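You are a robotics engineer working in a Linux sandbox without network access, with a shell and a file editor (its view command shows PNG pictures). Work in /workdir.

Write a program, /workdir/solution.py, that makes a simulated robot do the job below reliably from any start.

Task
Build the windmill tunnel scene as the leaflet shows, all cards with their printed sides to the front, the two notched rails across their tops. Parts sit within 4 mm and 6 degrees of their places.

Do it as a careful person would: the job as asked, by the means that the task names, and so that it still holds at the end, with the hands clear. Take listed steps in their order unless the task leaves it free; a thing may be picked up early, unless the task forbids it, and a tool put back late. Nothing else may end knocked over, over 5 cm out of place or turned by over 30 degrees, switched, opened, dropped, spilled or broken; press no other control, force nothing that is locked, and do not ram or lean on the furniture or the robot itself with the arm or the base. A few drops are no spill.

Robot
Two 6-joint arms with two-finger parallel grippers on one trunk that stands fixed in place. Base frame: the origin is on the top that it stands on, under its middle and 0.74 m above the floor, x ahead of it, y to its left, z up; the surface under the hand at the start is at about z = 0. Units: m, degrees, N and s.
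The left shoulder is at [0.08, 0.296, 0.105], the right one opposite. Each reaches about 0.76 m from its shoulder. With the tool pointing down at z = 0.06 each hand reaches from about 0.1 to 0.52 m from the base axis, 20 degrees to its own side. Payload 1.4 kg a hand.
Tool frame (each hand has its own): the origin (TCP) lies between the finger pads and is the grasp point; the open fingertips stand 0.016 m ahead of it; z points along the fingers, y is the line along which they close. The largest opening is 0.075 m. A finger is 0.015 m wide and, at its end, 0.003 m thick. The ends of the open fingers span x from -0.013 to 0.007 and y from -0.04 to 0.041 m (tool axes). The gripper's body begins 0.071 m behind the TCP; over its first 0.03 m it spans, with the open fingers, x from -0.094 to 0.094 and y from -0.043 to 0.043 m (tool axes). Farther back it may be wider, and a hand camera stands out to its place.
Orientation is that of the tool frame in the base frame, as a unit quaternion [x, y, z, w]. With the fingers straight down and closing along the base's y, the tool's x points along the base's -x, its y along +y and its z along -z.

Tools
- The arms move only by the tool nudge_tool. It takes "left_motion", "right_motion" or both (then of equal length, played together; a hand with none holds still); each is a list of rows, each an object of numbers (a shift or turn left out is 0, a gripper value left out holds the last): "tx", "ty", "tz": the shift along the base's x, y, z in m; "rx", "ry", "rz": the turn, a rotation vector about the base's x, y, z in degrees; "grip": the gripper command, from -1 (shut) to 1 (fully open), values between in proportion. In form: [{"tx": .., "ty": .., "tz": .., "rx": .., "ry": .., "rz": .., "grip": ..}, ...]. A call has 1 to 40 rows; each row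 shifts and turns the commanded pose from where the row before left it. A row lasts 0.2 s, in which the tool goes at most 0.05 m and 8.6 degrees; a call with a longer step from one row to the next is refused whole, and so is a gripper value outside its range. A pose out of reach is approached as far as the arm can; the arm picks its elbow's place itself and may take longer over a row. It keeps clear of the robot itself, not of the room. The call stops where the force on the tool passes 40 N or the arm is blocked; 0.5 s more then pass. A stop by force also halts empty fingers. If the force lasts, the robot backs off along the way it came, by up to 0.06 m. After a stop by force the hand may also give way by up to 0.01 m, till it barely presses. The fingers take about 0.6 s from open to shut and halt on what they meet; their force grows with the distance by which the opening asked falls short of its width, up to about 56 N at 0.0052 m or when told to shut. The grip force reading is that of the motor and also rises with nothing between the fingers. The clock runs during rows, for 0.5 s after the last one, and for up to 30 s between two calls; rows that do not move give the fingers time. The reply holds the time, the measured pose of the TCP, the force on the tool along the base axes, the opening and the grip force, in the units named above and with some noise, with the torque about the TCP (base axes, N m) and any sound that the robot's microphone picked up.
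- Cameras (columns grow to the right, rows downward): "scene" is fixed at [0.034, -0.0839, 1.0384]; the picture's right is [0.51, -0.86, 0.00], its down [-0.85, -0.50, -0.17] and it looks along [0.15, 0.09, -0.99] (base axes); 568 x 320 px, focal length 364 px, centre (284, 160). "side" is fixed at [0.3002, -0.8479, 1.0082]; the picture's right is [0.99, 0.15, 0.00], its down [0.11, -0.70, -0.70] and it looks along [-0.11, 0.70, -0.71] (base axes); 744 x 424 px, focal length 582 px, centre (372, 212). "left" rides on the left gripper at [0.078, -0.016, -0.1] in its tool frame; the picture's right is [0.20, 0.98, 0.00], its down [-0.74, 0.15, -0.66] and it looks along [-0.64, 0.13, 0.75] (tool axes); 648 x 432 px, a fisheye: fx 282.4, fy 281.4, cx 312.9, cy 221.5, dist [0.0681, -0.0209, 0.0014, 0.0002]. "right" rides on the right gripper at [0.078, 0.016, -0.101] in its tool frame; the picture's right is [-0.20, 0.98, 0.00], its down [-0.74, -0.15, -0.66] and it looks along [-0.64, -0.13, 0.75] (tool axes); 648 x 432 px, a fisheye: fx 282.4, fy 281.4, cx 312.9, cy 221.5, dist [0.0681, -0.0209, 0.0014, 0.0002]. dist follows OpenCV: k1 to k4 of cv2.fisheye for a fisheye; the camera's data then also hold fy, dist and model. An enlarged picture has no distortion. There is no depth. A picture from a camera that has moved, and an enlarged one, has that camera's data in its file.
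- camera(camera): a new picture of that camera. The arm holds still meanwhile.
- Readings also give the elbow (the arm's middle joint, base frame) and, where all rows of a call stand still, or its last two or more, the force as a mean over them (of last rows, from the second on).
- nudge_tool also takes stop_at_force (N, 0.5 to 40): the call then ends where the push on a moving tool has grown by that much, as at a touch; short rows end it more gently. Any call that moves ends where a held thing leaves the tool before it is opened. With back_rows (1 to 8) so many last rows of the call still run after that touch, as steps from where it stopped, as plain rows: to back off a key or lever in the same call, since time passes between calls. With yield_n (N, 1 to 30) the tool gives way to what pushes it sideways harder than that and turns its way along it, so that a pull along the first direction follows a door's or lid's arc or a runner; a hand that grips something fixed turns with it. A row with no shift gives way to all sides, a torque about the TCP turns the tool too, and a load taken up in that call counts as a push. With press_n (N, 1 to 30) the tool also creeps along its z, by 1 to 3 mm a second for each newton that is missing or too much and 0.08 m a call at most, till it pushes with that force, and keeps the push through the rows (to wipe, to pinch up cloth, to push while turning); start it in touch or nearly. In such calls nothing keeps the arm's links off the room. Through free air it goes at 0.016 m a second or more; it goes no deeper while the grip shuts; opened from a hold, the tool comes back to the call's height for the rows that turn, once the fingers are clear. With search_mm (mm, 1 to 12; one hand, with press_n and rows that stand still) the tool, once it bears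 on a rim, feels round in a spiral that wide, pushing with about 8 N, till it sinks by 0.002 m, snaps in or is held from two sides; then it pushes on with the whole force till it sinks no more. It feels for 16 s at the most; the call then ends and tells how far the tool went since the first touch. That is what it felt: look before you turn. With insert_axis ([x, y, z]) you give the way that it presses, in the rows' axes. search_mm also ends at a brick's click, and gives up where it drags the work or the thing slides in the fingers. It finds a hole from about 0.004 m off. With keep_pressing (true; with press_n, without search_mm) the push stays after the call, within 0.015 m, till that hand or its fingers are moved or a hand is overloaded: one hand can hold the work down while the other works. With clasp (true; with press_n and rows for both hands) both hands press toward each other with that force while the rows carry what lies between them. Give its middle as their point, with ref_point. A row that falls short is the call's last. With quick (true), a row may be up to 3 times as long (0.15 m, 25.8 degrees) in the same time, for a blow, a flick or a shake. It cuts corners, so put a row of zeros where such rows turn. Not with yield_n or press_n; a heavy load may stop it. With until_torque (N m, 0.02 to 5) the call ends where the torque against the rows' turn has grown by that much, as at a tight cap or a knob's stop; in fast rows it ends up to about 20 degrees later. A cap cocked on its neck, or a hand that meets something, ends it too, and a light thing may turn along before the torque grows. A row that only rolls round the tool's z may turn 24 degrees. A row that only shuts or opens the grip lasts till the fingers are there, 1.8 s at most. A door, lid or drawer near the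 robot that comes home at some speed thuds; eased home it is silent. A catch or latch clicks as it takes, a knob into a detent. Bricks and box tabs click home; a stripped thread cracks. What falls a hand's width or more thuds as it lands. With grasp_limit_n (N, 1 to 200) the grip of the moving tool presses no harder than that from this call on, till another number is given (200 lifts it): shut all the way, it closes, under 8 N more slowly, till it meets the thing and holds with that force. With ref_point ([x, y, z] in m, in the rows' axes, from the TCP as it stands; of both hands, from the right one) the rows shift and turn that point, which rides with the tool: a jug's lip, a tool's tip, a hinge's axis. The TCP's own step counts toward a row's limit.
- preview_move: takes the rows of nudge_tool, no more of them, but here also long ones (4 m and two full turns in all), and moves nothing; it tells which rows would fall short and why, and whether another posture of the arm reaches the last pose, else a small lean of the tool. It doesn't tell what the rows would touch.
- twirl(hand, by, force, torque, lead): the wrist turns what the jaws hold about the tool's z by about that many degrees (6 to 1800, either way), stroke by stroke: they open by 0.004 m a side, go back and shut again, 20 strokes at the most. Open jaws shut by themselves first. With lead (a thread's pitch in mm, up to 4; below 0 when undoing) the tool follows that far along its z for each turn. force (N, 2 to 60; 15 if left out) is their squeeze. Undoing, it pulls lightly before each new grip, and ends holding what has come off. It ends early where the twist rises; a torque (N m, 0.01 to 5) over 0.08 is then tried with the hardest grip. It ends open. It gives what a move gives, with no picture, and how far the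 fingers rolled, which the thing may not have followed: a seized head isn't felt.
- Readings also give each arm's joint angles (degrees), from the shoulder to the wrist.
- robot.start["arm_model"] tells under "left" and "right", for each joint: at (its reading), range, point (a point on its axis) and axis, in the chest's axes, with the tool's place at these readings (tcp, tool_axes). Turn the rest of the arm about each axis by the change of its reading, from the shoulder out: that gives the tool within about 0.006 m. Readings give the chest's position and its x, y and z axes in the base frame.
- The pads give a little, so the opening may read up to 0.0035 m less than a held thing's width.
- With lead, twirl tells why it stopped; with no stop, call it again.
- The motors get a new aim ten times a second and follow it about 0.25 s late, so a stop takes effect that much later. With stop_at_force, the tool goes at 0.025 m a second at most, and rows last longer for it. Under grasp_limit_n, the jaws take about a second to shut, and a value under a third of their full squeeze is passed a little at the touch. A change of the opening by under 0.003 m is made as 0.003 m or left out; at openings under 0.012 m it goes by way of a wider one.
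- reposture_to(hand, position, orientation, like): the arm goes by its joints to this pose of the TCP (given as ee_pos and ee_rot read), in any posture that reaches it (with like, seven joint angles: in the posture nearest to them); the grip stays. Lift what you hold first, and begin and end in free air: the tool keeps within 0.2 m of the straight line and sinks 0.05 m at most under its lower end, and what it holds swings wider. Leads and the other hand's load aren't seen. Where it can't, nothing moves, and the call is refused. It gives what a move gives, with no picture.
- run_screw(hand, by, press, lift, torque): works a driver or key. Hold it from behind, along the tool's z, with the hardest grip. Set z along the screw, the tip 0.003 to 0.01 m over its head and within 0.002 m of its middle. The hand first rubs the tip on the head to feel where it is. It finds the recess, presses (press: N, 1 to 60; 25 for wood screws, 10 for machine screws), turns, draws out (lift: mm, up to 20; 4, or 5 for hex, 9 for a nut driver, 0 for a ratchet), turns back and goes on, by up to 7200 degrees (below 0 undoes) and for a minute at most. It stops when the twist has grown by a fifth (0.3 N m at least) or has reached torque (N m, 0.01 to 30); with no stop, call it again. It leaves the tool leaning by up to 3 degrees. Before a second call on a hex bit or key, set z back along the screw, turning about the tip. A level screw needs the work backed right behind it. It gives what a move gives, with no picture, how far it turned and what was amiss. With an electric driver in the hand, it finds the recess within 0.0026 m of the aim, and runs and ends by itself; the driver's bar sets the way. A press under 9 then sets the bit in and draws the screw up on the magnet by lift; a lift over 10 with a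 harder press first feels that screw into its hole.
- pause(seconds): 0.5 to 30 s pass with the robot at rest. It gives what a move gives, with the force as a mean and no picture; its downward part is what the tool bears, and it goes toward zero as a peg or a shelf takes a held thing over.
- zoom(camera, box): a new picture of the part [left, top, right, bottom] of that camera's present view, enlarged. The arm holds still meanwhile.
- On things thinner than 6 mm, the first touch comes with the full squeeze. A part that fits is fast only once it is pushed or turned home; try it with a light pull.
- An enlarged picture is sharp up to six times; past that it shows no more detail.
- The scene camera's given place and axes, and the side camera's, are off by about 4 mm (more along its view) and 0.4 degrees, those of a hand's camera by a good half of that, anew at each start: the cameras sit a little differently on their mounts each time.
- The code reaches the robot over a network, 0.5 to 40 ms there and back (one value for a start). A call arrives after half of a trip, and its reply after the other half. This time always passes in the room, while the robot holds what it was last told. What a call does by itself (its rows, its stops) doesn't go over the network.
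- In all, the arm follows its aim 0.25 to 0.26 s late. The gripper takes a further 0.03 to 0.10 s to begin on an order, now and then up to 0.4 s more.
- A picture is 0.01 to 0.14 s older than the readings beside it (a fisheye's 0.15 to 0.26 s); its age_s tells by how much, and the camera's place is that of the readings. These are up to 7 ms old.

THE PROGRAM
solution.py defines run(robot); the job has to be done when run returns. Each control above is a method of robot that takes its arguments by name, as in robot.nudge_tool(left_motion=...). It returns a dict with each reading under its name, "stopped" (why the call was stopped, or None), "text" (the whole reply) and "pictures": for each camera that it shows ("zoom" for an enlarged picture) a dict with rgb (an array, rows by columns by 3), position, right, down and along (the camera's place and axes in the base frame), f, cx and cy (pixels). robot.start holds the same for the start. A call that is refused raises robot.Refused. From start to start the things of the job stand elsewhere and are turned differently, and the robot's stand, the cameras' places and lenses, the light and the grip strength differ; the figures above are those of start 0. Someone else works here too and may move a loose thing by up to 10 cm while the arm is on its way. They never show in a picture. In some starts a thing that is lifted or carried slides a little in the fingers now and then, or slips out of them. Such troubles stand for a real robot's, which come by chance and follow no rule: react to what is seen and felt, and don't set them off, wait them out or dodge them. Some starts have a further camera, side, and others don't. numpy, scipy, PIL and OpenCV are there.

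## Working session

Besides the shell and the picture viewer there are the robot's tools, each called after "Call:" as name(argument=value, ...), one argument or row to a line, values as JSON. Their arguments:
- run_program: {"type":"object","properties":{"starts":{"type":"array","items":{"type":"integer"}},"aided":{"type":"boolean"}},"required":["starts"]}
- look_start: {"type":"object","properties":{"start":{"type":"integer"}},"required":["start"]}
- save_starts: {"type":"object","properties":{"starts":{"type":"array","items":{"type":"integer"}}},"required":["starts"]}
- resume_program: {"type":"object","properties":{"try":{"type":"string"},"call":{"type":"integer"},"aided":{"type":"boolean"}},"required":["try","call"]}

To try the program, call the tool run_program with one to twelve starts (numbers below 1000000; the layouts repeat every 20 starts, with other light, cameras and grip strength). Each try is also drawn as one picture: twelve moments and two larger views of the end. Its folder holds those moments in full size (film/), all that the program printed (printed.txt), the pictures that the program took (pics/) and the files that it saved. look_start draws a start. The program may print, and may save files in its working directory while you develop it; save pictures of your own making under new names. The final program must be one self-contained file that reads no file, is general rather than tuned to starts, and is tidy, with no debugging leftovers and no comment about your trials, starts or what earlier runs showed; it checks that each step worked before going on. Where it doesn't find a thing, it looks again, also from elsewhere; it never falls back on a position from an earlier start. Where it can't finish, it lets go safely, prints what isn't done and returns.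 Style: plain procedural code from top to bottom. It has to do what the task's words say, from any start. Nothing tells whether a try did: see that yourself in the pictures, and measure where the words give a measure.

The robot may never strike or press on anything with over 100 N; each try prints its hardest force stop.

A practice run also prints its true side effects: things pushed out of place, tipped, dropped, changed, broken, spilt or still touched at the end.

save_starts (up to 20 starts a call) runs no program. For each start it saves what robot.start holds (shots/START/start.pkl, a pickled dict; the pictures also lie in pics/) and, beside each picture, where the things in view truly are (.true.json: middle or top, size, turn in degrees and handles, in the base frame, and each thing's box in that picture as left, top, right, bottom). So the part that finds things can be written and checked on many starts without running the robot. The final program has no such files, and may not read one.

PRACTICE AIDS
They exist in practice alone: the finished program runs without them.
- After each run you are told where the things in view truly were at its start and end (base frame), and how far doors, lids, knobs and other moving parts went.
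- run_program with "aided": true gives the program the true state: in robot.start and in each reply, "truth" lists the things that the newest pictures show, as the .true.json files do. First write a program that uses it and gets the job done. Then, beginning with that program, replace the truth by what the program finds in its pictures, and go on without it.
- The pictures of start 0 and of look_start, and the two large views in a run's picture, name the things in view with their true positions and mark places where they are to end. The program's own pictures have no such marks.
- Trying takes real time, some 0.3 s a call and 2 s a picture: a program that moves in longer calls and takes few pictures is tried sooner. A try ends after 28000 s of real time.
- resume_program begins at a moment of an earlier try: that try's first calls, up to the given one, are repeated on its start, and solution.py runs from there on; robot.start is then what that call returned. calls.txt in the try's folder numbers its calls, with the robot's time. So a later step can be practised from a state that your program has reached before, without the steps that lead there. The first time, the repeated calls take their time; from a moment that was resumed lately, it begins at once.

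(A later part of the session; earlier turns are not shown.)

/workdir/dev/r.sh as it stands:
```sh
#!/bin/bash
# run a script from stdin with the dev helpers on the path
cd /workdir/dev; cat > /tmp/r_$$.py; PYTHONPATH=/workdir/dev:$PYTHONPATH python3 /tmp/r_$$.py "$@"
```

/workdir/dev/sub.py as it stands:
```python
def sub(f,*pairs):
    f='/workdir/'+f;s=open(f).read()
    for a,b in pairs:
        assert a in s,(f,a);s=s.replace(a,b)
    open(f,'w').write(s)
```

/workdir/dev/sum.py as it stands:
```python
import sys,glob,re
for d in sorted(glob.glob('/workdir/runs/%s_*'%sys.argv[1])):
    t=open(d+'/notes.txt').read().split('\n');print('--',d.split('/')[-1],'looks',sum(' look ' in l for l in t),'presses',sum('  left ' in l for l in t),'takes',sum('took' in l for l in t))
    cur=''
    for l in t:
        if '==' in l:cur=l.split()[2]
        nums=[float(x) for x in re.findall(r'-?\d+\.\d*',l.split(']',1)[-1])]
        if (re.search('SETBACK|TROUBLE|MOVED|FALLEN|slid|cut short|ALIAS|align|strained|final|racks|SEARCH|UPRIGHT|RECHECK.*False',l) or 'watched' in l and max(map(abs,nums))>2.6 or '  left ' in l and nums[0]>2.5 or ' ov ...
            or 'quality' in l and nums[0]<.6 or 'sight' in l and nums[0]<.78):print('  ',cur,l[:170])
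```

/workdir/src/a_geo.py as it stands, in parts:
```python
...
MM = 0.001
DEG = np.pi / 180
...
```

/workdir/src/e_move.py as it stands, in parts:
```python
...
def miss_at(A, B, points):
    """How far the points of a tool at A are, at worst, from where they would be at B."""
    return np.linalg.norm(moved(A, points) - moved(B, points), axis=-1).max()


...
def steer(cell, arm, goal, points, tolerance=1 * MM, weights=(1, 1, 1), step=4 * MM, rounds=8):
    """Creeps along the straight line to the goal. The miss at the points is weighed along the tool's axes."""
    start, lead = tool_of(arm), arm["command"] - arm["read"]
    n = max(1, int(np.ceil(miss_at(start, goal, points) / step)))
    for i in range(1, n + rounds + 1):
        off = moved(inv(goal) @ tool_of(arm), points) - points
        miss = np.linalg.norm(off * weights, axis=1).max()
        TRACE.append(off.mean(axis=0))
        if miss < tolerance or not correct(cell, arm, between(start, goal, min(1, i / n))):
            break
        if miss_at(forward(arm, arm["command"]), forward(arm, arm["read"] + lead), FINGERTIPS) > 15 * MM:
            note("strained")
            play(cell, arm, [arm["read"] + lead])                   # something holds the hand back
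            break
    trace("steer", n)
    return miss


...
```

Call:
run_program(
  starts=[75,80,84,85,86,87,88,89,90,91,95,100],
  aided=true,
)

```text
start 75: the program ran to its end; ended at 978 s after 757 calls; force stops 0; side effects: none; picture: runs/026_start75/film.png
truly, at the start (base frame, m): slotted base middle [0.362, 0.125, 0.012], turned -86.0 degrees; cream arch card middle [0.459, 0.348, 0.063], turned -89.0 degrees; pink tulip card middle [0.369, -0.093, 0.063], turned -120.0 degrees; yellow fence card middle [0.387, 0.346, 0.063], turned -89.0 degrees; green tree card middle [0.4, -0.111, 0.063], turned -120.0 degrees; red windmill card middle [0.338, -0.075, 0.063], turned -120.0 degrees; blue sky card middle [0.423, 0.347, 0.063], turned -89.0 degrees; white title card middle [0.305, -0.056, 0.023], turned -120.0 degrees; battery tea light middle [0.158, 0.074, 0.018], turned 135.0 degrees; notched top rail middle [0.173, 0.278, 0.012], turned 2.0 degrees; notched top rail middle [0.25, 0.299, 0.012], turned -169.0 degrees; spacing stick middle [0.36, -0.295, 0.007], turned 0.0 degrees; spacing stick middle [0.36, -0.24, 0.007], turned 0.0 degrees; card rack middle [0.425, 0.347, 0.01], turned -89.0 degrees; letter d block middle [0.365, -0.367, 0.012], turned -90.0 degrees; letter t block middle [0.44, -0.367, 0.012], turned -90.0 degrees
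truly, at the end (base frame, m): slotted base middle [0.362, 0.125, 0.012], turned -86.0 degrees; cream arch card middle [0.296, 0.12, 0.066], turned -86.0 degrees; pink tulip card middle [0.318, 0.121, 0.066], turned -86.0 degrees; yellow fence card middle [0.34, 0.123, 0.066], turned -86.0 degrees; green tree card middle [0.362, 0.124, 0.066], turned -86.0 degrees; red windmill card middle [0.384, 0.126, 0.066], turned -86.0 degrees; blue sky card middle [0.406, 0.128, 0.066], turned -86.0 degrees; white title card middle [0.268, 0.118, 0.026], turned -86.0 degrees; battery tea light middle [0.443, 0.131, 0.033], turned -1.0 degrees; notched top rail middle [0.355, 0.079, 0.121], turned -86.0 degrees; notched top rail middle [0.348, 0.169, 0.121], turned -86.0 degrees; red clamp bar middle [0.238, -0.58, 0.005], turned -90.0 degrees; brad tin middle [0.305, 0.705, 0.008], turned -80.0 degrees; letter n block middle [0.29, -0.367, 0.012], turned -90.0 degrees; type chase middle [0.375, -0.58, 0.013], turned -90.0 degrees; fern stamp middle [0.305, 0.79, 0.009], turned -96.0 degrees
The scene is built.

start 80: the program ran to its end; ended at 916 s after 684 calls; force stops 0; side effects: none; picture: runs/026_start80/film.png
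truly, at the start (base frame, m): slotted base middle [0.353, 0.106, 0.012], turned -89.0 degrees; cream arch card middle [0.392, 0.311, 0.063], turned -67.0 degrees; pink tulip card middle [0.32, -0.136, 0.063], turned -56.0 degrees; yellow fence card middle [0.325, 0.284, 0.063], turned -67.0 degrees; green tree card middle [0.35, -0.116, 0.063], turned -56.0 degrees; red windmill card middle [0.291, -0.157, 0.063], turned -56.0 degrees; blue sky card middle [0.358, 0.298, 0.063], turned -67.0 degrees; white title card middle [0.26, -0.178, 0.023], turned -56.0 degrees; battery tea light middle [0.077, 0.074, 0.018], turned -74.0 degrees; notched top rail middle [0.161, 0.311, 0.012], turned 22.0 degrees; notched top rail middle [0.222, 0.279, 0.012], turned 1.0 degrees; card rack middle [0.36, 0.298, 0.01], turned -67.0 degrees; spacing stick middle [0.31, -0.29, 0.007], turned 0.0 degrees; spacing stick middle [0.31, -0.345, 0.007], turned 0.0 degrees; letter t block middle [0.39, -0.417, 0.012], turned -90.0 degrees; letter d block middle [0.315, -0.417, 0.012], turned -90.0 degrees
truly, at the end (base frame, m): slotted base middle [0.353, 0.106, 0.012], turned -89.0 degrees; cream arch card middle [0.287, 0.105, 0.066], turned -89.0 degrees; pink tulip card middle [0.309, 0.105, 0.066], turned -89.0 degrees; yellow fence card middle [0.331, 0.105, 0.066], turned -89.0 degrees; green tree card middle [0.353, 0.106, 0.066], turned -89.0 degrees; red windmill card middle [0.375, 0.106, 0.066], turned -89.0 degrees; blue sky card middle [0.397, 0.106, 0.066], turned -89.0 degrees; white title card middle [0.258, 0.104, 0.026], turned -89.0 degrees; battery tea light middle [0.435, 0.107, 0.033], turned -174.0 degrees; notched top rail middle [0.343, 0.061, 0.121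], turned -89.0 degrees; notched top rail middle [0.341, 0.151, 0.121], turned 91.0 degrees; red clamp bar middle [0.188, -0.63, 0.005], turned -90.0 degrees; brad tin middle [0.255, 0.655, 0.008], turned -80.0 degrees; letter n block middle [0.24, -0.417, 0.012], turned -90.0 degrees; fern stamp middle [0.255, 0.74, 0.009], turned -96.0 degrees; leaf block middle [0.315, -0.485, 0.012], turned -90.0 degrees
The scene is built.

start 84: the program ran to its end; ended at 953 s after 713 calls; force stops 0; side effects: none; picture: runs/026_start84/film.png
truly, at the start (base frame, m): slotted base middle [0.321, 0.136, 0.012], turned -83.0 degrees; cream arch card middle [0.434, 0.36, 0.063], turned -93.0 degrees; pink tulip card middle [0.361, -0.087, 0.063], turned -86.0 degrees; yellow fence card middle [0.363, 0.364, 0.063], turned -93.0 degrees; green tree card middle [0.397, -0.084, 0.063], turned -86.0 degrees; red windmill card middle [0.325, -0.09, 0.063], turned -86.0 degrees; blue sky card middle [0.399, 0.362, 0.063], turned -93.0 degrees; white title card middle [0.288, -0.092, 0.023], turned -86.0 degrees; battery tea light middle [0.133, 0.023, 0.018], turned 49.0 degrees; notched top rail middle [0.145, 0.288, 0.012], turned -17.0 degrees; notched top rail middle [0.24, 0.323, 0.012], turned 35.0 degrees; spacing stick middle [0.36, -0.295, 0.007], turned 0.0 degrees; spacing stick middle [0.36, -0.24, 0.007], turned 0.0 degrees; letter d block middle [0.365, -0.367, 0.012], turned -90.0 degrees; letter t block middle [0.44, -0.367, 0.012], turned -90.0 degrees; letter n block middle [0.29, -0.367, 0.012], turned -90.0 degrees
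truly, at the end (base frame, m): slotted base middle [0.321, 0.136, 0.012], turned -83.0 degrees; cream arch card middle [0.256, 0.128, 0.066], turned -83.0 degrees; pink tulip card middle [0.277, 0.13, 0.066], turned -83.0 degrees; yellow fence card middle [0.299, 0.133, 0.066], turned -83.0 degrees; green tree card middle [0.321, 0.136, 0.066], turned -83.0 degrees; red windmill card middle [0.343, 0.139, 0.066], turned -83.0 degrees; blue sky card middle [0.365, 0.142, 0.066], turned -83.0 degrees; white title card middle [0.227, 0.123, 0.026], turned -83.0 degrees; battery tea light middle [0.401, 0.146, 0.033], turned 177.0 degrees; notched top rail middle [0.316, 0.09, 0.121], turned 98.0 degrees; notched top rail middle [0.304, 0.179, 0.121], turned 98.0 degrees; red clamp bar middle [0.238, -0.58, 0.005], turned -90.0 degrees; thumb nut middle [0.227, -0.43, 0.006], turned 90.0 degrees; brad tin middle [0.305, 0.705, 0.008], turned -80.0 degrees; letter e block middle [0.29, -0.435, 0.012], turned -90.0 degrees; fern stamp middle [0.305, 0.79, 0.009], turned -96.0 degrees
The scene is built.

start 85: the program ran to its end; ended at 956 s after 730 calls; force stops 0; side effects: none; picture: runs/026_start85/film.png
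truly, at the start (base frame, m): slotted base middle [0.31, 0.044, 0.012], turned -80.0 degrees; cream arch card middle [0.42, 0.244, 0.063], turned -91.0 degrees; pink tulip card middle [0.335, -0.151, 0.063], turned -84.0 degrees; yellow fence card middle [0.344, 0.245, 0.063], turned -91.0 degrees; green tree card middle [0.371, -0.148, 0.063], turned -84.0 degrees; red windmill card middle [0.299, -0.155, 0.063], turned -84.0 degrees; blue sky card middle [0.38, 0.244, 0.063], turned -91.0 degrees; white title card middle [0.262, -0.158, 0.023], turned -84.0 degrees; battery tea light middle [0.102, -0.01, 0.018], turned -165.0 degrees; notched top rail middle [0.185, 0.259, 0.012], turned 7.0 degrees; notched top rail middle [0.236, 0.221, 0.012], turned -5.0 degrees; card rack middle [0.382, 0.244, 0.01], turned -91.0 degrees; spacing stick middle [0.31, -0.34, 0.007], turned 0.0 degrees; spacing stick middle [0.31, -0.395, 0.007], turned 0.0 degrees; card rack middle [0.316, -0.153, 0.01], turned -84.0 degrees; letter t block middle [0.39, -0.467, 0.012], turned -90.0 degrees
truly, at the end (base frame, m): slotted base middle [0.31, 0.044, 0.012], turned -80.0 degrees; cream arch card middle [0.245, 0.033, 0.066], turned -80.0 degrees; pink tulip card middle [0.267, 0.036, 0.066], turned -80.0 degrees; yellow fence card middle [0.289, 0.04, 0.066], turned -80.0 degrees; green tree card middle [0.31, 0.044, 0.066], turned -80.0 degrees; red windmill card middle [0.332, 0.047, 0.066], turned -80.0 degrees; blue sky card middle [0.354, 0.051, 0.066], turned -80.0 degrees; white title card middle [0.217, 0.028, 0.026], turned -80.0 degrees; battery tea light middle [0.39, 0.058, 0.033], turned 4.0 degrees; notched top rail middle [0.307, -0.003, 0.121], turned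 -81.0 degrees; notched top rail middle [0.292, 0.086, 0.121], turned 99.0 degrees; thumb nut middle [0.177, -0.53, 0.006], turned 90.0 degrees; letter e block middle [0.24, -0.535, 0.012], turned -90.0 degrees; red clamp bar middle [0.188, -0.68, 0.005], turned -90.0 degrees; letter n block middle [0.24, -0.467, 0.012], turned -90.0 degrees; brad tin middle [0.255, 0.605, 0.008], turned -80.0 degrees
Setback: the light isn't all the way home
The scene is built.

start 86: the program ran to its end; ended at 917 s after 731 calls; force stops 0; side effects: none; picture: runs/026_start86/film.png
truly, at the start (base frame, m): slotted base middle [0.281, 0.136, 0.012], turned -90.0 degrees; cream arch card middle [0.38, 0.351, 0.063], turned -80.0 degrees; pink tulip card middle [0.319, -0.073, 0.063], turned -117.0 degrees; yellow fence card middle [0.309, 0.339, 0.063], turned -80.0 degrees; green tree card middle [0.351, -0.089, 0.063], turned -117.0 degrees; red windmill card middle [0.287, -0.057, 0.063], turned -117.0 degrees; blue sky card middle [0.345, 0.345, 0.063], turned -80.0 degrees; white title card middle [0.253, -0.04, 0.023], turned -117.0 degrees; battery tea light middle [0.09, 0.066, 0.018], turned -139.0 degrees; notched top rail middle [0.169, 0.305, 0.012], turned 9.0 degrees; notched top rail middle [0.228, 0.317, 0.012], turned 3.0 degrees; letter t block middle [0.39, -0.367, 0.012], turned -90.0 degrees; card rack middle [0.346, 0.345, 0.01], turned -80.0 degrees; spacing stick middle [0.31, -0.295, 0.007], turned 0.0 degrees; spacing stick middle [0.31, -0.24, 0.007], turned 0.0 degrees; letter d block middle [0.315, -0.367, 0.012], turned -90.0 degrees
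truly, at the end (base frame, m): slotted base middle [0.281, 0.136, 0.012], turned -90.0 degrees; cream arch card middle [0.215, 0.136, 0.066], turned -90.0 degrees; pink tulip card middle [0.237, 0.136, 0.066], turned -90.0 degrees; yellow fence card middle [0.259, 0.136, 0.066], turned -90.0 degrees; green tree card middle [0.281, 0.136, 0.066], turned -90.0 degrees; red windmill card middle [0.303, 0.135, 0.066], turned -90.0 degrees; blue sky card middle [0.325, 0.135, 0.066], turned -90.0 degrees; white title card middle [0.186, 0.136, 0.026], turned -90.0 degrees; battery tea light middle [0.362, 0.135, 0.033], turned -39.0 degrees; notched top rail middle [0.27, 0.09, 0.121], turned -90.0 degrees; notched top rail middle [0.27, 0.181, 0.121], turned 90.0 degrees; red clamp bar middle [0.188, -0.58, 0.005], turned -90.0 degrees; letter e block middle [0.24, -0.435, 0.012], turned -90.0 degrees; brad tin middle [0.255, 0.705, 0.008], turned -80.0 degrees; type chase middle [0.325, -0.58, 0.013], turned -90.0 degrees; letter n block middle [0.24, -0.367, 0.012], turned -90.0 degrees
The scene is built.

start 87: the program ran to its end; ended at 1415 s after 1135 calls; force stops 0; side effects: none; picture: runs/026_start87/film.png
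truly, at the start (base frame, m): slotted base middle [0.331, 0.051, 0.012], turned 83.0 degrees; cream arch card middle [0.418, 0.245, 0.063], turned -94.0 degrees; pink tulip card middle [0.369, -0.177, 0.063], turned -112.0 degrees; yellow fence card middle [0.346, 0.25, 0.063], turned -94.0 degrees; green tree card middle [0.403, -0.19, 0.063], turned -112.0 degrees; red windmill card middle [0.336, -0.163, 0.063], turned -112.0 degrees; blue sky card middle [0.382, 0.247, 0.063], turned -94.0 degrees; white title card middle [0.301, -0.149, 0.023], turned -112.0 degrees; battery tea light middle [0.154, 0.115, 0.018], turned 16.0 degrees; notched top rail middle [0.195, 0.232, 0.012], turned -13.0 degrees; notched top rail middle [0.28, 0.223, 0.012], turned 16.0 degrees; card rack middle [0.384, 0.247, 0.01], turned -94.0 degrees; spacing stick middle [0.31, -0.34, 0.007], turned 0.0 degrees; spacing stick middle [0.31, -0.395, 0.007], turned 0.0 degrees; card rack middle [0.351, -0.169, 0.01], turned -112.0 degrees; letter t block middle [0.39, -0.467, 0.012], turned -90.0 degrees
truly, at the end (base frame, m): slotted base middle [0.331, 0.051, 0.012], turned 83.0 degrees; cream arch card middle [0.397, 0.042, 0.066], turned 83.0 degrees; pink tulip card middle [0.375, 0.045, 0.066], turned 83.0 degrees; yellow fence card middle [0.353, 0.048, 0.066], turned 83.0 degrees; green tree card middle [0.331, 0.05, 0.066], turned 83.0 degrees; red windmill card middle [0.31, 0.053, 0.066], turned 83.0 degrees; blue sky card middle [0.288, 0.056, 0.066], turned 83.0 degrees; white title card middle [0.426, 0.04, 0.026], turned 83.0 degrees; battery tea light middle [0.251, 0.061, 0.033], turned -31.0 degrees; notched top rail middle [0.337, 0.004, 0.121], turned 83.0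 degrees; notched top rail middle [0.348, 0.093, 0.121], turned 83.0 degrees; thumb nut middle [0.177, -0.53, 0.006], turned 90.0 degrees; brad tin middle [0.255, 0.605, 0.008], turned -80.0 degrees; red clamp bar middle [0.188, -0.68, 0.005], turned -90.0 degrees; letter e block middle [0.24, -0.535, 0.012], turned -90.0 degrees; fern stamp middle [0.255, 0.69, 0.009], turned -96.0 degrees
The scene is built.

start 88: the program ran to its end; ended at 914 s after 702 calls; force stops 0; side effects: none; picture: runs/026_start88/film.png
truly, at the start (base frame, m): slotted base middle [0.375, 0.133, 0.012], turned -82.0 degrees; cream arch card middle [0.434, 0.342, 0.063], turned -87.0 degrees; pink tulip card middle [0.361, -0.093, 0.063], turned -95.0 degrees; yellow fence card middle [0.362, 0.339, 0.063], turned -87.0 degrees; green tree card middle [0.397, -0.096, 0.063], turned -95.0 degrees; red windmill card middle [0.325, -0.09, 0.063], turned -95.0 degrees; blue sky card middle [0.398, 0.341, 0.063], turned -87.0 degrees; white title card middle [0.288, -0.087, 0.023], turned -95.0 degrees; battery tea light middle [0.164, 0.092, 0.018], turned 151.0 degrees; notched top rail middle [0.211, 0.276, 0.012], turned 7.0 degrees; notched top rail middle [0.294, 0.319, 0.012], turned 13.0 degrees; spacing stick middle [0.36, -0.295, 0.007], turned 0.0 degrees; spacing stick middle [0.36, -0.24, 0.007], turned 0.0 degrees; letter d block middle [0.365, -0.367, 0.012], turned -90.0 degrees; letter t block middle [0.44, -0.367, 0.012], turned -90.0 degrees; card rack middle [0.4, 0.341, 0.01], turned -87.0 degrees
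truly, at the end (base frame, m): slotted base middle [0.375, 0.133, 0.012], turned -82.0 degrees; cream arch card middle [0.31, 0.122, 0.066], turned -82.0 degrees; pink tulip card middle [0.332, 0.125, 0.066], turned -81.0 degrees; yellow fence card middle [0.353, 0.129, 0.066], turned -82.0 degrees; green tree card middle [0.375, 0.132, 0.066], turned -82.0 degrees; red windmill card middle [0.397, 0.135, 0.066], turned -81.0 degrees; blue sky card middle [0.419, 0.139, 0.066], turned -82.0 degrees; white title card middle [0.281, 0.119, 0.026], turned -82.0 degrees; battery tea light middle [0.455, 0.145, 0.033], turned 99.0 degrees; notched top rail middle [0.357, 0.175, 0.121], turned 98.0 degrees; notched top rail middle [0.371, 0.086, 0.121], turned 98.0 degrees; red clamp bar middle [0.238, -0.58, 0.005], turned -90.0 degrees; thumb nut middle [0.227, -0.43, 0.006], turned 90.0 degrees; brad tin middle [0.305, 0.705, 0.008], turned -80.0 degrees; letter e block middle [0.29, -0.435, 0.012], turned -90.0 degrees; letter n block middle [0.29, -0.367, 0.012], turned -90.0 degrees
The scene is built.

start 89: the program ran to its end; ended at 925 s after 730 calls; force stops 0; side effects: none; picture: runs/026_start89/film.png
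truly, at the start (base frame, m): slotted base middle [0.346, 0.104, 0.012], turned -85.0 degrees; cream arch card middle [0.438, 0.314, 0.063], turned -90.0 degrees; pink tulip card middle [0.42, -0.151, 0.063], turned -104.0 degrees; yellow fence card middle [0.366, 0.314, 0.063], turned -90.0 degrees; green tree card middle [0.455, -0.16, 0.063], turned -104.0 degrees; red windmill card middle [0.385, -0.143, 0.063], turned -104.0 degrees; blue sky card middle [0.402, 0.314, 0.063], turned -90.0 degrees; white title card middle [0.349, -0.134, 0.023], turned -104.0 degrees; battery tea light middle [0.275, -0.078, 0.018], turned -104.0 degrees; notched top rail middle [0.18, 0.263, 0.012], turned -26.0 degrees; notched top rail middle [0.263, 0.307, 0.012], turned 2.0 degrees; spacing stick middle [0.36, -0.29, 0.007], turned 0.0 degrees; spacing stick middle [0.36, -0.345, 0.007], turned 0.0 degrees; card rack middle [0.404, 0.314, 0.01], turned -90.0 degrees; letter d block middle [0.365, -0.417, 0.012], turned -90.0 degrees; letter t block middle [0.44, -0.417, 0.012], turned -90.0 degrees
truly, at the end (base frame, m): slotted base middle [0.346, 0.104, 0.012], turned -85.0 degrees; cream arch card middle [0.28, 0.099, 0.066], turned -85.0 degrees; pink tulip card middle [0.302, 0.1, 0.066], turned -85.0 degrees; yellow fence card middle [0.324, 0.102, 0.066], turned -86.0 degrees; green tree card middle [0.346, 0.104, 0.066], turned -85.0 degrees; red windmill card middle [0.368, 0.105, 0.066], turned -85.0 degrees; blue sky card middle [0.39, 0.107, 0.066], turned -85.0 degrees; white title card middle [0.252, 0.096, 0.026], turned -85.0 degrees; battery tea light middle [0.427, 0.11, 0.033], turned 142.0 degrees; notched top rail middle [0.339, 0.058, 0.121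], turned -85.0 degrees; notched top rail middle [0.331, 0.148, 0.121], turned 95.0 degrees; red clamp bar middle [0.238, -0.63, 0.005], turned -90.0 degrees; thumb nut middle [0.227, -0.48, 0.006], turned 90.0 degrees; letter e block middle [0.29, -0.485, 0.012], turned -90.0 degrees; brad tin middle [0.305, 0.655, 0.008], turned -80.0 degrees; letter n block middle [0.29, -0.417, 0.012], turned -90.0 degrees
The scene is built.

start 90: the program ran to its end; ended at 906 s after 708 calls; force stops 0; side effects: none; picture: runs/026_start90/film.png
truly, at the start (base frame, m): slotted base middle [0.389, 0.079, 0.012], turned -87.0 degrees; cream arch card middle [0.483, 0.263, 0.063], turned -89.0 degrees; pink tulip card middle [0.374, -0.117, 0.063], turned -72.0 degrees; yellow fence card middle [0.412, 0.262, 0.063], turned -89.0 degrees; green tree card middle [0.408, -0.105, 0.063], turned -72.0 degrees; red windmill card middle [0.34, -0.128, 0.063], turned -72.0 degrees; blue sky card middle [0.448, 0.263, 0.063], turned -89.0 degrees; white title card middle [0.304, -0.139, 0.023], turned -72.0 degrees; battery tea light middle [0.143, 0.001, 0.018], turned -44.0 degrees; notched top rail middle [0.227, 0.219, 0.012], turned -9.0 degrees; notched top rail middle [0.333, 0.256, 0.012], turned 22.0 degrees; spacing stick middle [0.36, -0.29, 0.007], turned 0.0 degrees; spacing stick middle [0.36, -0.345, 0.007], turned 0.0 degrees; card rack middle [0.449, 0.263, 0.01], turned -89.0 degrees; letter d block middle [0.365, -0.417, 0.012], turned -90.0 degrees; letter t block middle [0.44, -0.417, 0.012], turned -90.0 degrees
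truly, at the end (base frame, m): slotted base middle [0.389, 0.079, 0.012], turned -87.0 degrees; cream arch card middle [0.323, 0.076, 0.066], turned -87.0 degrees; pink tulip card middle [0.345, 0.077, 0.066], turned -87.0 degrees; yellow fence card middle [0.367, 0.078, 0.066], turned -87.0 degrees; green tree card middle [0.389, 0.079, 0.066], turned -87.0 degrees; red windmill card middle [0.411, 0.08, 0.066], turned -87.0 degrees; blue sky card middle [0.433, 0.081, 0.066], turned -87.0 degrees; white title card middle [0.294, 0.074, 0.026], turned -87.0 degrees; battery tea light middle [0.47, 0.084, 0.033], turned -82.0 degrees; notched top rail middle [0.376, 0.123, 0.121], turned 93.0 degrees; notched top rail middle [0.38, 0.033, 0.121], turned 93.0 degrees; red clamp bar middle [0.238, -0.63, 0.005], turned -90.0 degrees; thumb nut middle [0.227, -0.48, 0.006], turned 90.0 degrees; brad tin middle [0.305, 0.655, 0.008], turned -80.0 degrees; letter e block middle [0.29, -0.485, 0.012], turned -90.0 degrees; fern stamp middle [0.305, 0.74, 0.009], turned -96.0 degrees
The scene is built.

start 91: the program ran to its end; ended at 983 s after 735 calls; force stops 0; side effects: none; picture: runs/026_start91/film.png
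truly, at the start (base frame, m): slotted base middle [0.339, 0.054, 0.012], turned -93.0 degrees; cream arch card middle [0.405, 0.238, 0.063], turned -97.0 degrees; pink tulip card middle [0.3, -0.197, 0.063], turned -86.0 degrees; yellow fence card middle [0.335, 0.247, 0.063], turned -97.0 degrees; green tree card middle [0.336, -0.194, 0.063], turned -86.0 degrees; red windmill card middle [0.264, -0.199, 0.063], turned -86.0 degrees; blue sky card middle [0.369, 0.243, 0.063], turned -97.0 degrees; white title card middle [0.227, -0.201, 0.023], turned -86.0 degrees; battery tea light middle [0.166, -0.203, 0.018], turned 153.0 degrees; notched top rail middle [0.114, 0.166, 0.012], turned -1.0 degrees; notched top rail middle [0.158, 0.219, 0.012], turned -10.0 degrees; card rack middle [0.371, 0.243, 0.01], turned -97.0 degrees; spacing stick middle [0.31, -0.34, 0.007], turned 0.0 degrees; spacing stick middle [0.31, -0.395, 0.007], turned 0.0 degrees; card rack middle [0.281, -0.198, 0.01], turned -86.0 degrees; letter t block middle [0.39, -0.467, 0.012], turned -90.0 degrees
truly, at the end (base frame, m): slotted base middle [0.339, 0.054, 0.012], turned -93.0 degrees; cream arch card middle [0.274, 0.057, 0.066], turned -93.0 degrees; pink tulip card middle [0.296, 0.056, 0.066], turned -93.0 degrees; yellow fence card middle [0.318, 0.054, 0.066], turned -93.0 degrees; green tree card middle [0.339, 0.053, 0.066], turned -93.0 degrees; red windmill card middle [0.361, 0.052, 0.066], turned -93.0 degrees; blue sky card middle [0.383, 0.051, 0.066], turned -93.0 degrees; white title card middle [0.245, 0.059, 0.026], turned -93.0 degrees; battery tea light middle [0.42, 0.05, 0.033], turned -169.0 degrees; notched top rail middle [0.331, 0.099, 0.121],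 turned -93.0 degrees; notched top rail middle [0.326, 0.008, 0.121], turned -93.0 degrees; thumb nut middle [0.177, -0.53, 0.006], turned 90.0 degrees; brad tin middle [0.255, 0.605, 0.008], turned -80.0 degrees; red clamp bar middle [0.188, -0.68, 0.005], turned -90.0 degrees; letter e block middle [0.24, -0.535, 0.012], turned -90.0 degrees; fern stamp middle [0.255, 0.69, 0.009], turned -96.0 degrees
truly, parts that move: teal mailer right inner wall turns from 90 (shut) to 0 (open) degrees: -0 at the start, -0 to -0 on the way, -0 at the end
The scene is built.

start 95: the program ran to its end; ended at 955 s after 738 calls; force stops 0; side effects: none; picture: runs/026_start95/film.png
truly, at the start (base frame, m): slotted base middle [0.362, 0.125, 0.012], turned -86.0 degrees; cream arch card middle [0.459, 0.348, 0.063], turned -89.0 degrees; pink tulip card middle [0.369, -0.093, 0.063], turned -120.0 degrees; yellow fence card middle [0.387, 0.346, 0.063], turned -89.0 degrees; green tree card middle [0.4, -0.111, 0.063], turned -120.0 degrees; red windmill card middle [0.338, -0.075, 0.063], turned -120.0 degrees; blue sky card middle [0.423, 0.347, 0.063], turned -89.0 degrees; white title card middle [0.305, -0.056, 0.023], turned -120.0 degrees; battery tea light middle [0.158, 0.074, 0.018], turned 135.0 degrees; notched top rail middle [0.173, 0.278, 0.012], turned 2.0 degrees; notched top rail middle [0.25, 0.299, 0.012], turned -169.0 degrees; spacing stick middle [0.36, -0.295, 0.007], turned 0.0 degrees; spacing stick middle [0.36, -0.24, 0.007], turned 0.0 degrees; card rack middle [0.425, 0.347, 0.01], turned -89.0 degrees; letter d block middle [0.365, -0.367, 0.012], turned -90.0 degrees; letter t block middle [0.44, -0.367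, 0.012], turned -90.0 degrees
truly, at the end (base frame, m): slotted base middle [0.362, 0.125, 0.012], turned -86.0 degrees; cream arch card middle [0.297, 0.119, 0.066], turned -86.0 degrees; pink tulip card middle [0.318, 0.121, 0.066], turned -86.0 degrees; yellow fence card middle [0.34, 0.123, 0.066], turned -86.0 degrees; green tree card middle [0.362, 0.124, 0.066], turned -86.0 degrees; red windmill card middle [0.384, 0.126, 0.066], turned -86.0 degrees; blue sky card middle [0.406, 0.127, 0.066], turned -86.0 degrees; white title card middle [0.268, 0.117, 0.026], turned -86.0 degrees; battery tea light middle [0.444, 0.13, 0.033], turned -1.0 degrees; notched top rail middle [0.355, 0.079, 0.121], turned -86.0 degrees; notched top rail middle [0.348, 0.168, 0.121], turned -86.0 degrees; red clamp bar middle [0.238, -0.58, 0.005], turned -90.0 degrees; letter e block middle [0.29, -0.435, 0.012], turned -90.0 degrees; brad tin middle [0.305, 0.705, 0.008], turned -80.0 degrees; letter n block middle [0.29, -0.367, 0.012], turned -90.0 degrees; type chase middle [0.375, -0.58, 0.013], turned -90.0 degrees
The scene is built.

start 100: the program ran to its end; ended at 925 s after 702 calls; force stops 0; side effects: none; picture: runs/026_start100/film.png
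truly, at the start (base frame, m): slotted base middle [0.353, 0.106, 0.012], turned -89.0 degrees; cream arch card middle [0.392, 0.311, 0.063], turned -67.0 degrees; pink tulip card middle [0.32, -0.136, 0.063], turned -56.0 degrees; yellow fence card middle [0.325, 0.284, 0.063], turned -67.0 degrees; green tree card middle [0.35, -0.116, 0.063], turned -56.0 degrees; red windmill card middle [0.291, -0.157, 0.063], turned -56.0 degrees; blue sky card middle [0.358, 0.298, 0.063], turned -67.0 degrees; white title card middle [0.26, -0.178, 0.023], turned -56.0 degrees; battery tea light middle [0.077, 0.074, 0.018], turned -74.0 degrees; notched top rail middle [0.161, 0.311, 0.012], turned 22.0 degrees; notched top rail middle [0.222, 0.279, 0.012], turned 1.0 degrees; card rack middle [0.36, 0.298, 0.01], turned -67.0 degrees; spacing stick middle [0.31, -0.29, 0.007], turned 0.0 degrees; spacing stick middle [0.31, -0.345, 0.007], turned 0.0 degrees; letter t block middle [0.39, -0.417, 0.012], turned -90.0 degrees; letter d block middle [0.315, -0.417, 0.012], turned -90.0 degrees
truly, at the end (base frame, m): slotted base middle [0.353, 0.106, 0.012], turned -89.0 degrees; cream arch card middle [0.287, 0.105, 0.066], turned -89.0 degrees; pink tulip card middle [0.309, 0.105, 0.066], turned -89.0 degrees; yellow fence card middle [0.331, 0.106, 0.066], turned -89.0 degrees; green tree card middle [0.353, 0.106, 0.066], turned -89.0 degrees; red windmill card middle [0.375, 0.106, 0.066], turned -89.0 degrees; blue sky card middle [0.397, 0.106, 0.066], turned -89.0 degrees; white title card middle [0.258, 0.104, 0.026], turned -89.0 degrees; battery tea light middle [0.435, 0.107, 0.033], turned -174.0 degrees; notched top rail middle [0.343, 0.061, 0.121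], turned -89.0 degrees; notched top rail middle [0.342, 0.15, 0.121], turned 91.0 degrees; red clamp bar middle [0.188, -0.63, 0.005], turned -90.0 degrees; thumb nut middle [0.177, -0.48, 0.006], turned 90.0 degrees; letter e block middle [0.24, -0.485, 0.012], turned -90.0 degrees; brad tin middle [0.255, 0.655, 0.008], turned -80.0 degrees; letter n block middle [0.24, -0.417, 0.012], turned -90.0 degrees
truly, parts that move: teal mailer right inner wall turns from 90 (shut) to 0 (open) degrees: -0 at the start, -0 to -0 on the way, -0 at the end
The scene is built.
```

```bash
cd /workdir; python3 dev/ev.py 026; python3 dev/sum.py 026 | grep -v "racks\|UPRIGHT\| over " | cut -c1-170 | head -70
```

```text
26_start100 091   cards x -0 -0 -0  0 -0 -0 | rail-1 0,0,0 t0 rail+1 1,-1,0 t0 title -0,-0,0 t0 light 0,-0,0 t0 WORST 1.1 10
026_start75 103   cards x  0  0 -0 -0 -0 -0 | rail-1 1,-0,0 t0 rail+1 0,-0,0 t0 title 1,-0,0 t0 light -1,0,0 t0 WORST 1.0 10
026_start80 089   cards x -0 -0 -0 -0 -0 -0 | rail-1 0,0,0 t0 rail+1 -0,0,0 t0 title -0,-0,0 t0 light 0,-0,0 t0 WORST 0.8 10
026_start84 097   cards x  0  0  0 -0 -0  1 | rail-1 0,-0,0 t0 rail+1 -1,-0,0 t0 title 0,-1,0 t0 light -1,0,0 t0 WORST 1.5 10
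026_start85 098   cards x  1  0  0  1  0  0 | rail-1 -0,-1,0 t0 rail+1 1,-1,0 t0 title 1,0,0 t0 light -1,-0,0 t0 WORST 0.9 10
026_start86 094   cards x -0 -0  0 -0 -0 -0 | rail-1 -0,-1,0 t0 rail+1 -0,-0,0 t0 title -0,0,0 t0 light -1,-1,0 t0 WORST 1.4 10
026_start87 136   cards x -1 -1 -0 -0 -0 -1 | rail-1 -1,1,0 t0 rail+1 -1,1,0 t0 title -1,-1,0 t0 light -1,-0,0 t0 WORST 1.5 10
026_start88 090   cards x  0  0 -0 -0  0  0 | rail-1 0,-1,0 t0 rail+1 -1,-1,0 t0 title -0,-1,0 t0 light -1,1,0 t0 WORST 2.0 10
026_start89 094   cards x  0  0  0 -0 -0 -0 | rail-1 0,-0,0 t0 rail+1 -0,0,0 t0 title 1,0,0 t0 light -1,-1,0 t0 WORST 1.3 10
026_start90 090   cards x  0  0  0 -0 -0 -0 | rail-1 -0,-0,0 t0 rail+1 0,-0,0 t0 title -0,-0,0 t0 light -1,1,0 t0 WORST 1.1 10
026_start91 100   cards x  0  0  0  1  1  1 | rail-1 0,-2,0 t0 rail+1 1,-0,0 t0 title 1,0,0 t0 light -1,0,0 t0 WORST 1.7 10
026_start95 097   cards x  0  0 -0 -0 -0  1 | rail-1 1,-0,0 t0 rail+1 0,-1,0 t0 title 1,-1,0 t0 light 0,-1,0 t0 WORST 1.6 10
-- 026_start100 looks 22 presses 11 takes 10
   blue [29]   left 12.6
-- 026_start75 looks 30 presses 13 takes 10
   blue [30]   watched [[0.2, 0.1, -7.1], [0.5, 0.1, -6.2]]
   green [43]   left 12.4
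   green [46]   left 15.2
   green [50]   left 13.3
   cream [71]   watched [[0.0, -0.9, -2.9], [0.4, -0.9, -2.7]]
   rail [76] strained
-- 026_start80 looks 21 presses 10 takes 10
   light [23]   left 3.9
-- 026_start84 looks 22 presses 11 takes 10
    [5]   sight 0.73
    [11]   sight 0.74
    [17]   quality 0.24 rail 2
   blue [32]   left 14.8
-- 026_start85 looks 22 presses 11 takes 11
   light [23]   left 5.2
   light [24]   set light match 0.49 [-0.1  0.2  1. ] [ 0.  0. -0.]
   light [25] SETBACK the light isn't all the way home
-- 026_start86 looks 26 presses 13 takes 10
   green [41]   left 12.0
-- 026_start87 looks 45 presses 21 takes 15
   pink [67]   watched [[-0.6, 11.6, -8.8], [0.2, 10.9, 4.5]]
   pink [76]   left 11.5
   pink [79]   left 14.0
   pink [82]   left 14.9
   pink [85]   left 14.0
   pink [88]   left 15.3
-- 026_start88 looks 20 presses 10 takes 10
-- 026_start89 looks 24 presses 12 takes 10
   blue [28]   watched [[-0.0, 4.9, -6.5], [0.4, 4.8, -0.3]]
   red [35]   left 12.3
   green [44]   left 14.2
   title [87]   quality 0.31 base
   title [87]   quality 0.28 base
-- 026_start90 looks 20 presses 10 takes 10
-- 026_start91 looks 23 presses 11 takes 10
   red [36]   watched [[0.8, 5.0, -1.9], [0.4, 5.0, 1.2]]
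   green [44]   left 12.7
   rail [80] strained
-- 026_start95 looks 27 presses 12 takes 10
   light [23]   left 6.2
   green [43]   left 12.4
   rail [71] strained
```

```bash
cd /workdir && for p in "75 76" "95 71" "91 80"; do set -- $p; echo "== $1"; grep -E "^\[($(($2-2))|$(($2-1))|$2)\]" runs/026_start$1/notes.txt | grep -v "quality\|watch seen" | cut -c1-150; grep "^\[$2\]" runs/026_start$1/trace.txt | cut -c1-330; done; awk '$1==76' runs/026_start75/play.txt | head -24 | awk '{printf "%d |", $6; for(i=7;i<=12;i++) printf " %6.1f", $i; printf " |"; for(i=13;i<=18;i++) printf " %5.1f", $(i-6)-$i; printf " | %5.1f %5.1f %5.1f\n", $19,$20,$21}'
```

```text
== 75
[74]   over [[0.0, 0.1, 0.0], [0.2, 0.1, 0.0]] [ 0.   0.3 -0.1]
[74] == rail 1 right merit -2.3 0.0 base [-11. -45.] [ 0.6  0.  -0.8] [ 0.   0.  19.5]
[76]   found rail 1 0.72 [-0.6 -0.7  1.1]
[76] took rail 1 opening 10.8
[76] strained
[76] steer 5 | -18.0,-1.1,-29.3 -14.8,-1.4,-23.3 -7.3,-0.7,-13.8 -7.7,0.3,-11.1 -5.5,-0.8,-8.0 -0.6,0.4,-1.0
[76] steer 2 | -5.5,0.3,-7.9 -5.6,0.2,-5.7 -0.4,-0.6,-1.4 -0.1,0.4,1.1
[76] steer 1 | -0.1,0.4,1.1
[76] steer 5 | 10.9,0.3,15.6 11.0,0.4,13.5
== 95
[69]   over [[0.1, -0.6, 0.0], [0.3, -0.6, 0.1]] [ 0.  -1.8 -0.1]
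[69] == rail 1 right merit -2.3 0.0 base [-11. -45.] [ 0.6  0.  -0.8] [ 0.   0.  19.5]
[71]   found rail 1 0.78 [-0.5 -0.7  0.3]
[71] took rail 1 opening 10.7
[71] strained
[71] steer 5 | -20.5,-1.1,-29.3 -14.7,-0.6,-22.0 -11.3,-0.2,-17.5 -11.8,-0.6,-14.6 1.6,1.0,-2.1 -0.7,0.3,-2.4
[71] steer 3 | -5.6,0.2,-9.4 -8.0,-1.7,-7.7 1.3,1.1,-0.5 0.4,0.2,-0.8
[71] steer 1 | 0.4,0.2,-0.8
[71] steer 5 | 10.9,-0.6,15.6 7.4,-0.6,10.8 3.5,-0.3,8.1 5.4,-1.0,9.0 7.9,0.7,8.4 1.3,0.5,-1.9 1.7,0.6,1.1
== 91
[78]   over [[-0.1, 0.2, -0.1], [-0.1, -0.1, 0.0]] [ 0.2 -0.1 -0.1]
[78] == rail 2 left merit -3.0 0.0 base [-11.  45.] [-0.1  0.  -1. ] [ 0.   0.  16.1]
[78] == rail 2 left merit -3.1 0.0 base [-11.  45.] [-0.2  0.  -1. ] [-22.    0.   16.7]
[78] == rail 2 left merit -3.4 0.0 base [-11.  45.] [-0.1  0.  -1. ] [-22.    0.   16.1]
[78] == rail 2 left merit -3.7 0.0 base [-11.  45.] [-0.3  0.  -1. ] [-22.    0.   17.3]
[78] == rail 2 left merit -3.9 0.0 base [-11.  45.] [-0.2  0.  -1. ] [ 0.   0.  16.7]
[78] == rail 2 right merit -4.1 0.0 base [-11.  45.] [ 0.6  0.  -0.8] [ 0.  0. 20.]
[80]   found rail 2 0.81 [0.6 0.6 1.4]
[80] took rail 2 opening 10.8
[80] strained
[80] steer 4 | -17.5,-12.1,-21.1 -11.7,-9.7,-16.3 -11.9,-5.1,-13.1 -3.4,-2.4,-4.0 0.2,-0.2,-0.3
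[80] steer 2 | -5.0,-0.2,-6.4 -4.4,-0.3,-3.5 0.1,-0.4,0.0
[80] steer 1 | 0.1,-0.4,0.0
[80] steer 5 | 12.2,-0.3,14.5 11.5,0.2,13.3
0 |   78.1   52.2   46.0   45.5   82.1   -9.6 |   0.2   1.2  -0.6  -0.1   0.4   0.4 |   1.0   0.6   1.1
0 |   78.3   50.9   48.3   43.4   82.4   -9.7 |   0.4  -0.0  -1.0   0.2   0.7   0.2 |   1.2   4.8   0.1
0 |   78.5   50.8   49.2   42.4   82.9   -9.7 |   0.2  -0.0  -1.1   0.5   0.3   0.2 |   1.5   8.0   2.2
0 |   78.2   51.9   50.2   41.5   82.4   -9.6 |   0.0   1.0  -1.0   0.4  -0.0   0.2 |  -0.4  -1.0   0.2
0 |   78.5   52.3   51.4   40.2   82.8   -9.4 |   0.1   1.2  -0.9   0.3   0.1   0.2 |  -1.4 -10.8  -1.2
0 |   78.4   52.4   52.3   39.2   82.6   -9.5 |   0.0   1.3  -0.7   0.3   0.0   0.1 |  -0.4  -2.5   0.9
0 |   78.3   52.6   53.5   38.2   82.6   -9.6 |   0.1   1.4  -0.6   0.1   0.0  -0.0 |   0.2   0.8   0.9
0 |   78.4   52.8   53.5   38.1   82.6   -9.7 |   0.0   1.4  -0.8   0.4  -0.1  -0.1 |   0.3  -1.8   1.1
0 |   78.4   52.8   53.5   38.1   82.6   -9.7 |   0.1   1.3  -0.7   0.4   0.1   0.1 |  -0.7  -4.7   0.2
1 |   78.4   52.5   52.4   39.0   82.6   -9.7 |   0.1   0.7  -0.6  -0.1   0.0   0.1 |  -2.1  -6.5  -2.0
1 |   78.4   51.4   52.1   39.2   82.5   -9.6 |  -0.0  -0.4  -0.7  -0.0  -0.2   0.1 |   0.2  -0.3  -0.8
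1 |   78.5   53.1   52.1   39.6   82.8   -9.6 |   0.1   1.2  -0.9   0.7   0.1   0.2 |  -1.0  -6.6  -0.6
1 |   59.6   34.7   49.9   72.1  118.4   51.4 |  -0.1  -0.2   2.3  -1.8   0.2   0.0 |  -1.1   0.5  -0.3
0 |    0.8   -6.1   91.7   72.8   44.7  -19.9 |   0.4   0.6   0.3  -0.0  -0.3   0.2 |  -0.1   0.5   0.6
```

```bash
cd /workdir && for r in 022_start46 020_start44; do n=$(grep "get round" runs/$r/notes.txt | head -1 | sed 's/^\[\([0-9]*\)\].*/\1/'); echo "== $r $n"; grep -E "^\[($(($n-2))|$(($n-1))|$n)\]" runs/$r/notes.txt | grep -v "quality\|watch seen" | cut -c1-130 | tail -5; grep "^\[$n\]" runs/$r/trace.txt | cut -c1-330; done; grep -c strained runs/02[2-6]*/notes.txt | grep -v ":0"; grep -h -B1 strained runs/02[2-6]*/notes.txt | grep -v "strained\|--" | cut -c1-60
```

```text
== 022_start46 60
[59]   over [[0.1, -0.2, -0.0], [0.3, -0.2, -0.0]] [ 0.  -1.4 -0.1]
[59] == rail 1 right merit -3.4 0.0 base [-11. -45.] [ 0.6  0.  -0.8] [-22.    0.   19.5]
[60]   found rail 1 0.66 [-0.1  2.5  4.5]
[60] strained
[60] SETBACK the fingers don't get round the rail 1
[60] steer 4 | -17.3,-2.6,-25.9
[60] steer 2 | 4.5,-0.0,6.6 2.2,1.4,2.4 -0.3,-0.3,-0.2
== 020_start44 77
[76]   over [[0.1, 0.7, -0.3], [0.1, -0.3, -0.1]] [-0.1 -0.1 -0.4]
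[76] == title left merit -2.3 0.0 base [-95.   0.] [ 0.  -0.3 -0.9] [ 0. -9. 27.]
[77]   found title 0.68 [ 2.4 -6.9 -5.2]
[77] strained
[77] SETBACK the fingers don't get round the title
[77] steer 3 | 0.2,-2.3,-23.3 -1.3,-1.0,-17.5 1.3,-0.6,-7.6 4.4,-1.2,2.8 0.9,-0.3,2.3
[77] steer 3 | -3.6,-0.4,-9.9 -5.3,0.5,-7.5 -2.6,0.5,-5.5
[77] steer 4 | 5.3,0.0,14.1 4.6,-1.0,12.4 1.4,0.7,6.3 2.0,0.1,5.1 0.4,0.1,0.9
runs/022_start46/notes.txt:1
runs/022_start53/notes.txt:1
runs/023_start50/notes.txt:1
runs/023_start60/notes.txt:1
runs/024_start51/notes.txt:1
runs/024_start52/notes.txt:1
runs/024_start66/notes.txt:1
runs/024_start67/notes.txt:1
runs/024_start71/notes.txt:1
runs/026_start75/notes.txt:1
runs/026_start91/notes.txt:1
runs/026_start95/notes.txt:1
[60]   found rail 1 0.66 [-0.1  2.5  4.5]
[21]   left -1.3
[36]   found green 0.91 [ 0.   0.1 -0.7]
[65]   found rail 1 0.61 [-0.   0.1  1.1]
[82] took rail 2 opening 11.1
[84] took rail 2 opening 11.0
[68] took rail 1 opening 10.9
[101]   found title 0.79 [ 0.7 -2.1  4.3]
[69]   found rail 1 0.82 [ 0.1 -0.4  0.2]
[76] took rail 1 opening 10.8
[80] took rail 2 opening 10.8
[71] took rail 1 opening 10.7
```

```bash
cd /workdir && dev/r.sh <<'EOF'
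from sub import sub
sub('src/e_move.py', ('''    n = max(1, int(np.ceil(miss_at(start, goal, points) / step)))
''', '''    n = max(1, int(np.ceil(miss_at(start, goal, points) / step)))
    usual_lag = max(15 * MM, 2.5 * DEG * np.linalg.norm(goal[:3, 3] - arm["point"][1]))
'''), ("FINGERTIPS) > 15 * MM:\n            note", "FINGERTIPS) > usual_lag:\n            note"))
EOF
cat dev/lay20.py dev/t12.py dev/truth.py | cut -c1-200; head -30 dev/state.py | cut -c1-200; nproc
```

```text
from state import *
import time
def world(s):
    class R: start=start(s)
    cell=make_cell(R)
    for a in cell['arms'].values():
        a['read']=PARKED.copy(); a['command']=PARKED.copy(); a['opening']=0
    truth_survey(cell,things(s))
    return cell
def seat_it(cell,name,seat):
    cell['things'][name].update(T=cell['things'][seat[0]]['T']@seat[1],on=seat[0])
from lay20 import *
import sys
t0=time.time()
last_note=[None]
g['note']=lambda *w:last_note.__setitem__(0,w)
for s in map(int,sys.argv[1:]) if sys.argv[1:] else range(20):
    cell=world(s);row=[]
    for name in ["light"]+ORDER+["rail 1","rail 2","title"]:
        it=cell['things'][name];txt=''
        try:
            for k in range(4):
                arm,grasp,seat,done=next_move(cell,it,places_of(cell,name))
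                txt+=arm['side'][0]+(last_note[0][3].split()[1] if k==0 else '')+('' if done else '>%s '%seat[0])
                it.update(T=pose_of(cell,seat),on=seat[0])
                if done: break
            if name=='title': txt+=' %s %s'%(last_note[0][-2],last_note[0][-1]); best_way(cell,arm,it,seat,grasp);txt+=str(last_note[0][1])
        except Trouble:
            txt+='-'+''.join('%2d'%min(99,np.isfinite(merits(cell,a,it,st,grasps_of(it['kind'])[0])).sum()) for st in (seat_of(cell,it),places_of(cell,name)[0]) for a in cell['arms'].values())
            seat_it(cell,name,places_of(cell,name)[0])
        row.append(txt)
    print('%2d'%s,'|'.join(row))
print(time.time()-t0)
import json,glob,pickle,numpy as np,sys
def things(s):
    T={}
    for f in glob.glob(f'/workdir/shots/{s%20}/pics/*.true.json'):
        for t in json.load(open(f))['things']:
            T[(t['name'],tuple(t['centre']))]=t
    return list(T.values())
def start(s): return pickle.load(open(f'/workdir/shots/{s}/start.pkl','rb'))
def load(*mods):
    g={}
    fs=sorted(glob.glob('/workdir/src/*.py'))
    if mods: fs=[f for f in fs if f.split('/')[-1][0] in mods[0]]
    for f in fs: exec(compile(open(f).read(),f,'exec'),g)
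    return g
from truth import *
from logs import logs
g=load();exec(open('/workdir/dev/debug.py').read(),g);globals().update(g)
g['note']=lambda *w:print(*w)
from mont import mont
def shape_of(t):
    k=t['kind']
    return base_shape() if k=='base' else card_shape(t['name'] if t['name'] in ORDER else None) if k=='card' else title_shape() if k=='title' else rail_shape() if k=='rail' else light_shape() if k=='l
def cell_of(e):
    cell=dict(things={n:dict(dict(missed=0),**t,shape=shape_of(t)) for n,t in e['things'].items()},arms={s:dict(a) for s,a in e['arms'].items()},room=e['room'] if isinstance(e['room'],dict) else dict(
    for a in cell['arms'].values():
        a.setdefault('shift',np.eye(4))
        if 'shifted' in a: m=a.pop('shifted');a.update(point=a['point']-m,tool=shift(*-m)@a['tool'],shift=shift(*m))
    for a in cell['arms'].values(): a['held']=cell['things'][a['held']] if a['held'] else None
    return cell
def last(): return sorted(glob.glob('/workdir/runs/*'))[-1].split('/')[-1]
def rect(v,T,u,w,origin,ur,wr,s=6,grid=5):
    """rectified picture of the plane origin + a*u + b*w in frame T (mm)"""
    a,b=np.meshgrid(np.arange(ur[0],ur[1],1/s),np.arange(wr[1],wr[0],-1/s))
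    P=(np.array(origin)+a[...,None]*u+b[...,None]*w)*MM
    uv=project(v,moved(T,P.reshape(-1,3))).reshape(a.shape+(2,)).astype(np.float32)
    im=cv2.remap(np.ascontiguousarray(v['rgb'][...,::-1]),uv,None,cv2.INTER_CUBIC)
    for i in range(-200,200,grid):
        for j in range(-200,200,grid):
            if grid: cv2.circle(im,(int(round((i-ur[0])*s)),int(round((wr[1]-j)*s))),1,(255,255,255) if i%(2*grid) or j%(2*grid) else (0,255,255),-1)
    return im
def replay(L,n):
    e=L[n-1];cell=cell_of(e);arm=cell['arms'][e['side']];v=make_view(e['pic']);v['T']=tool_of(arm)@arm['eye']
    return cell,arm,v
def true_in_base(e,item):
2
```

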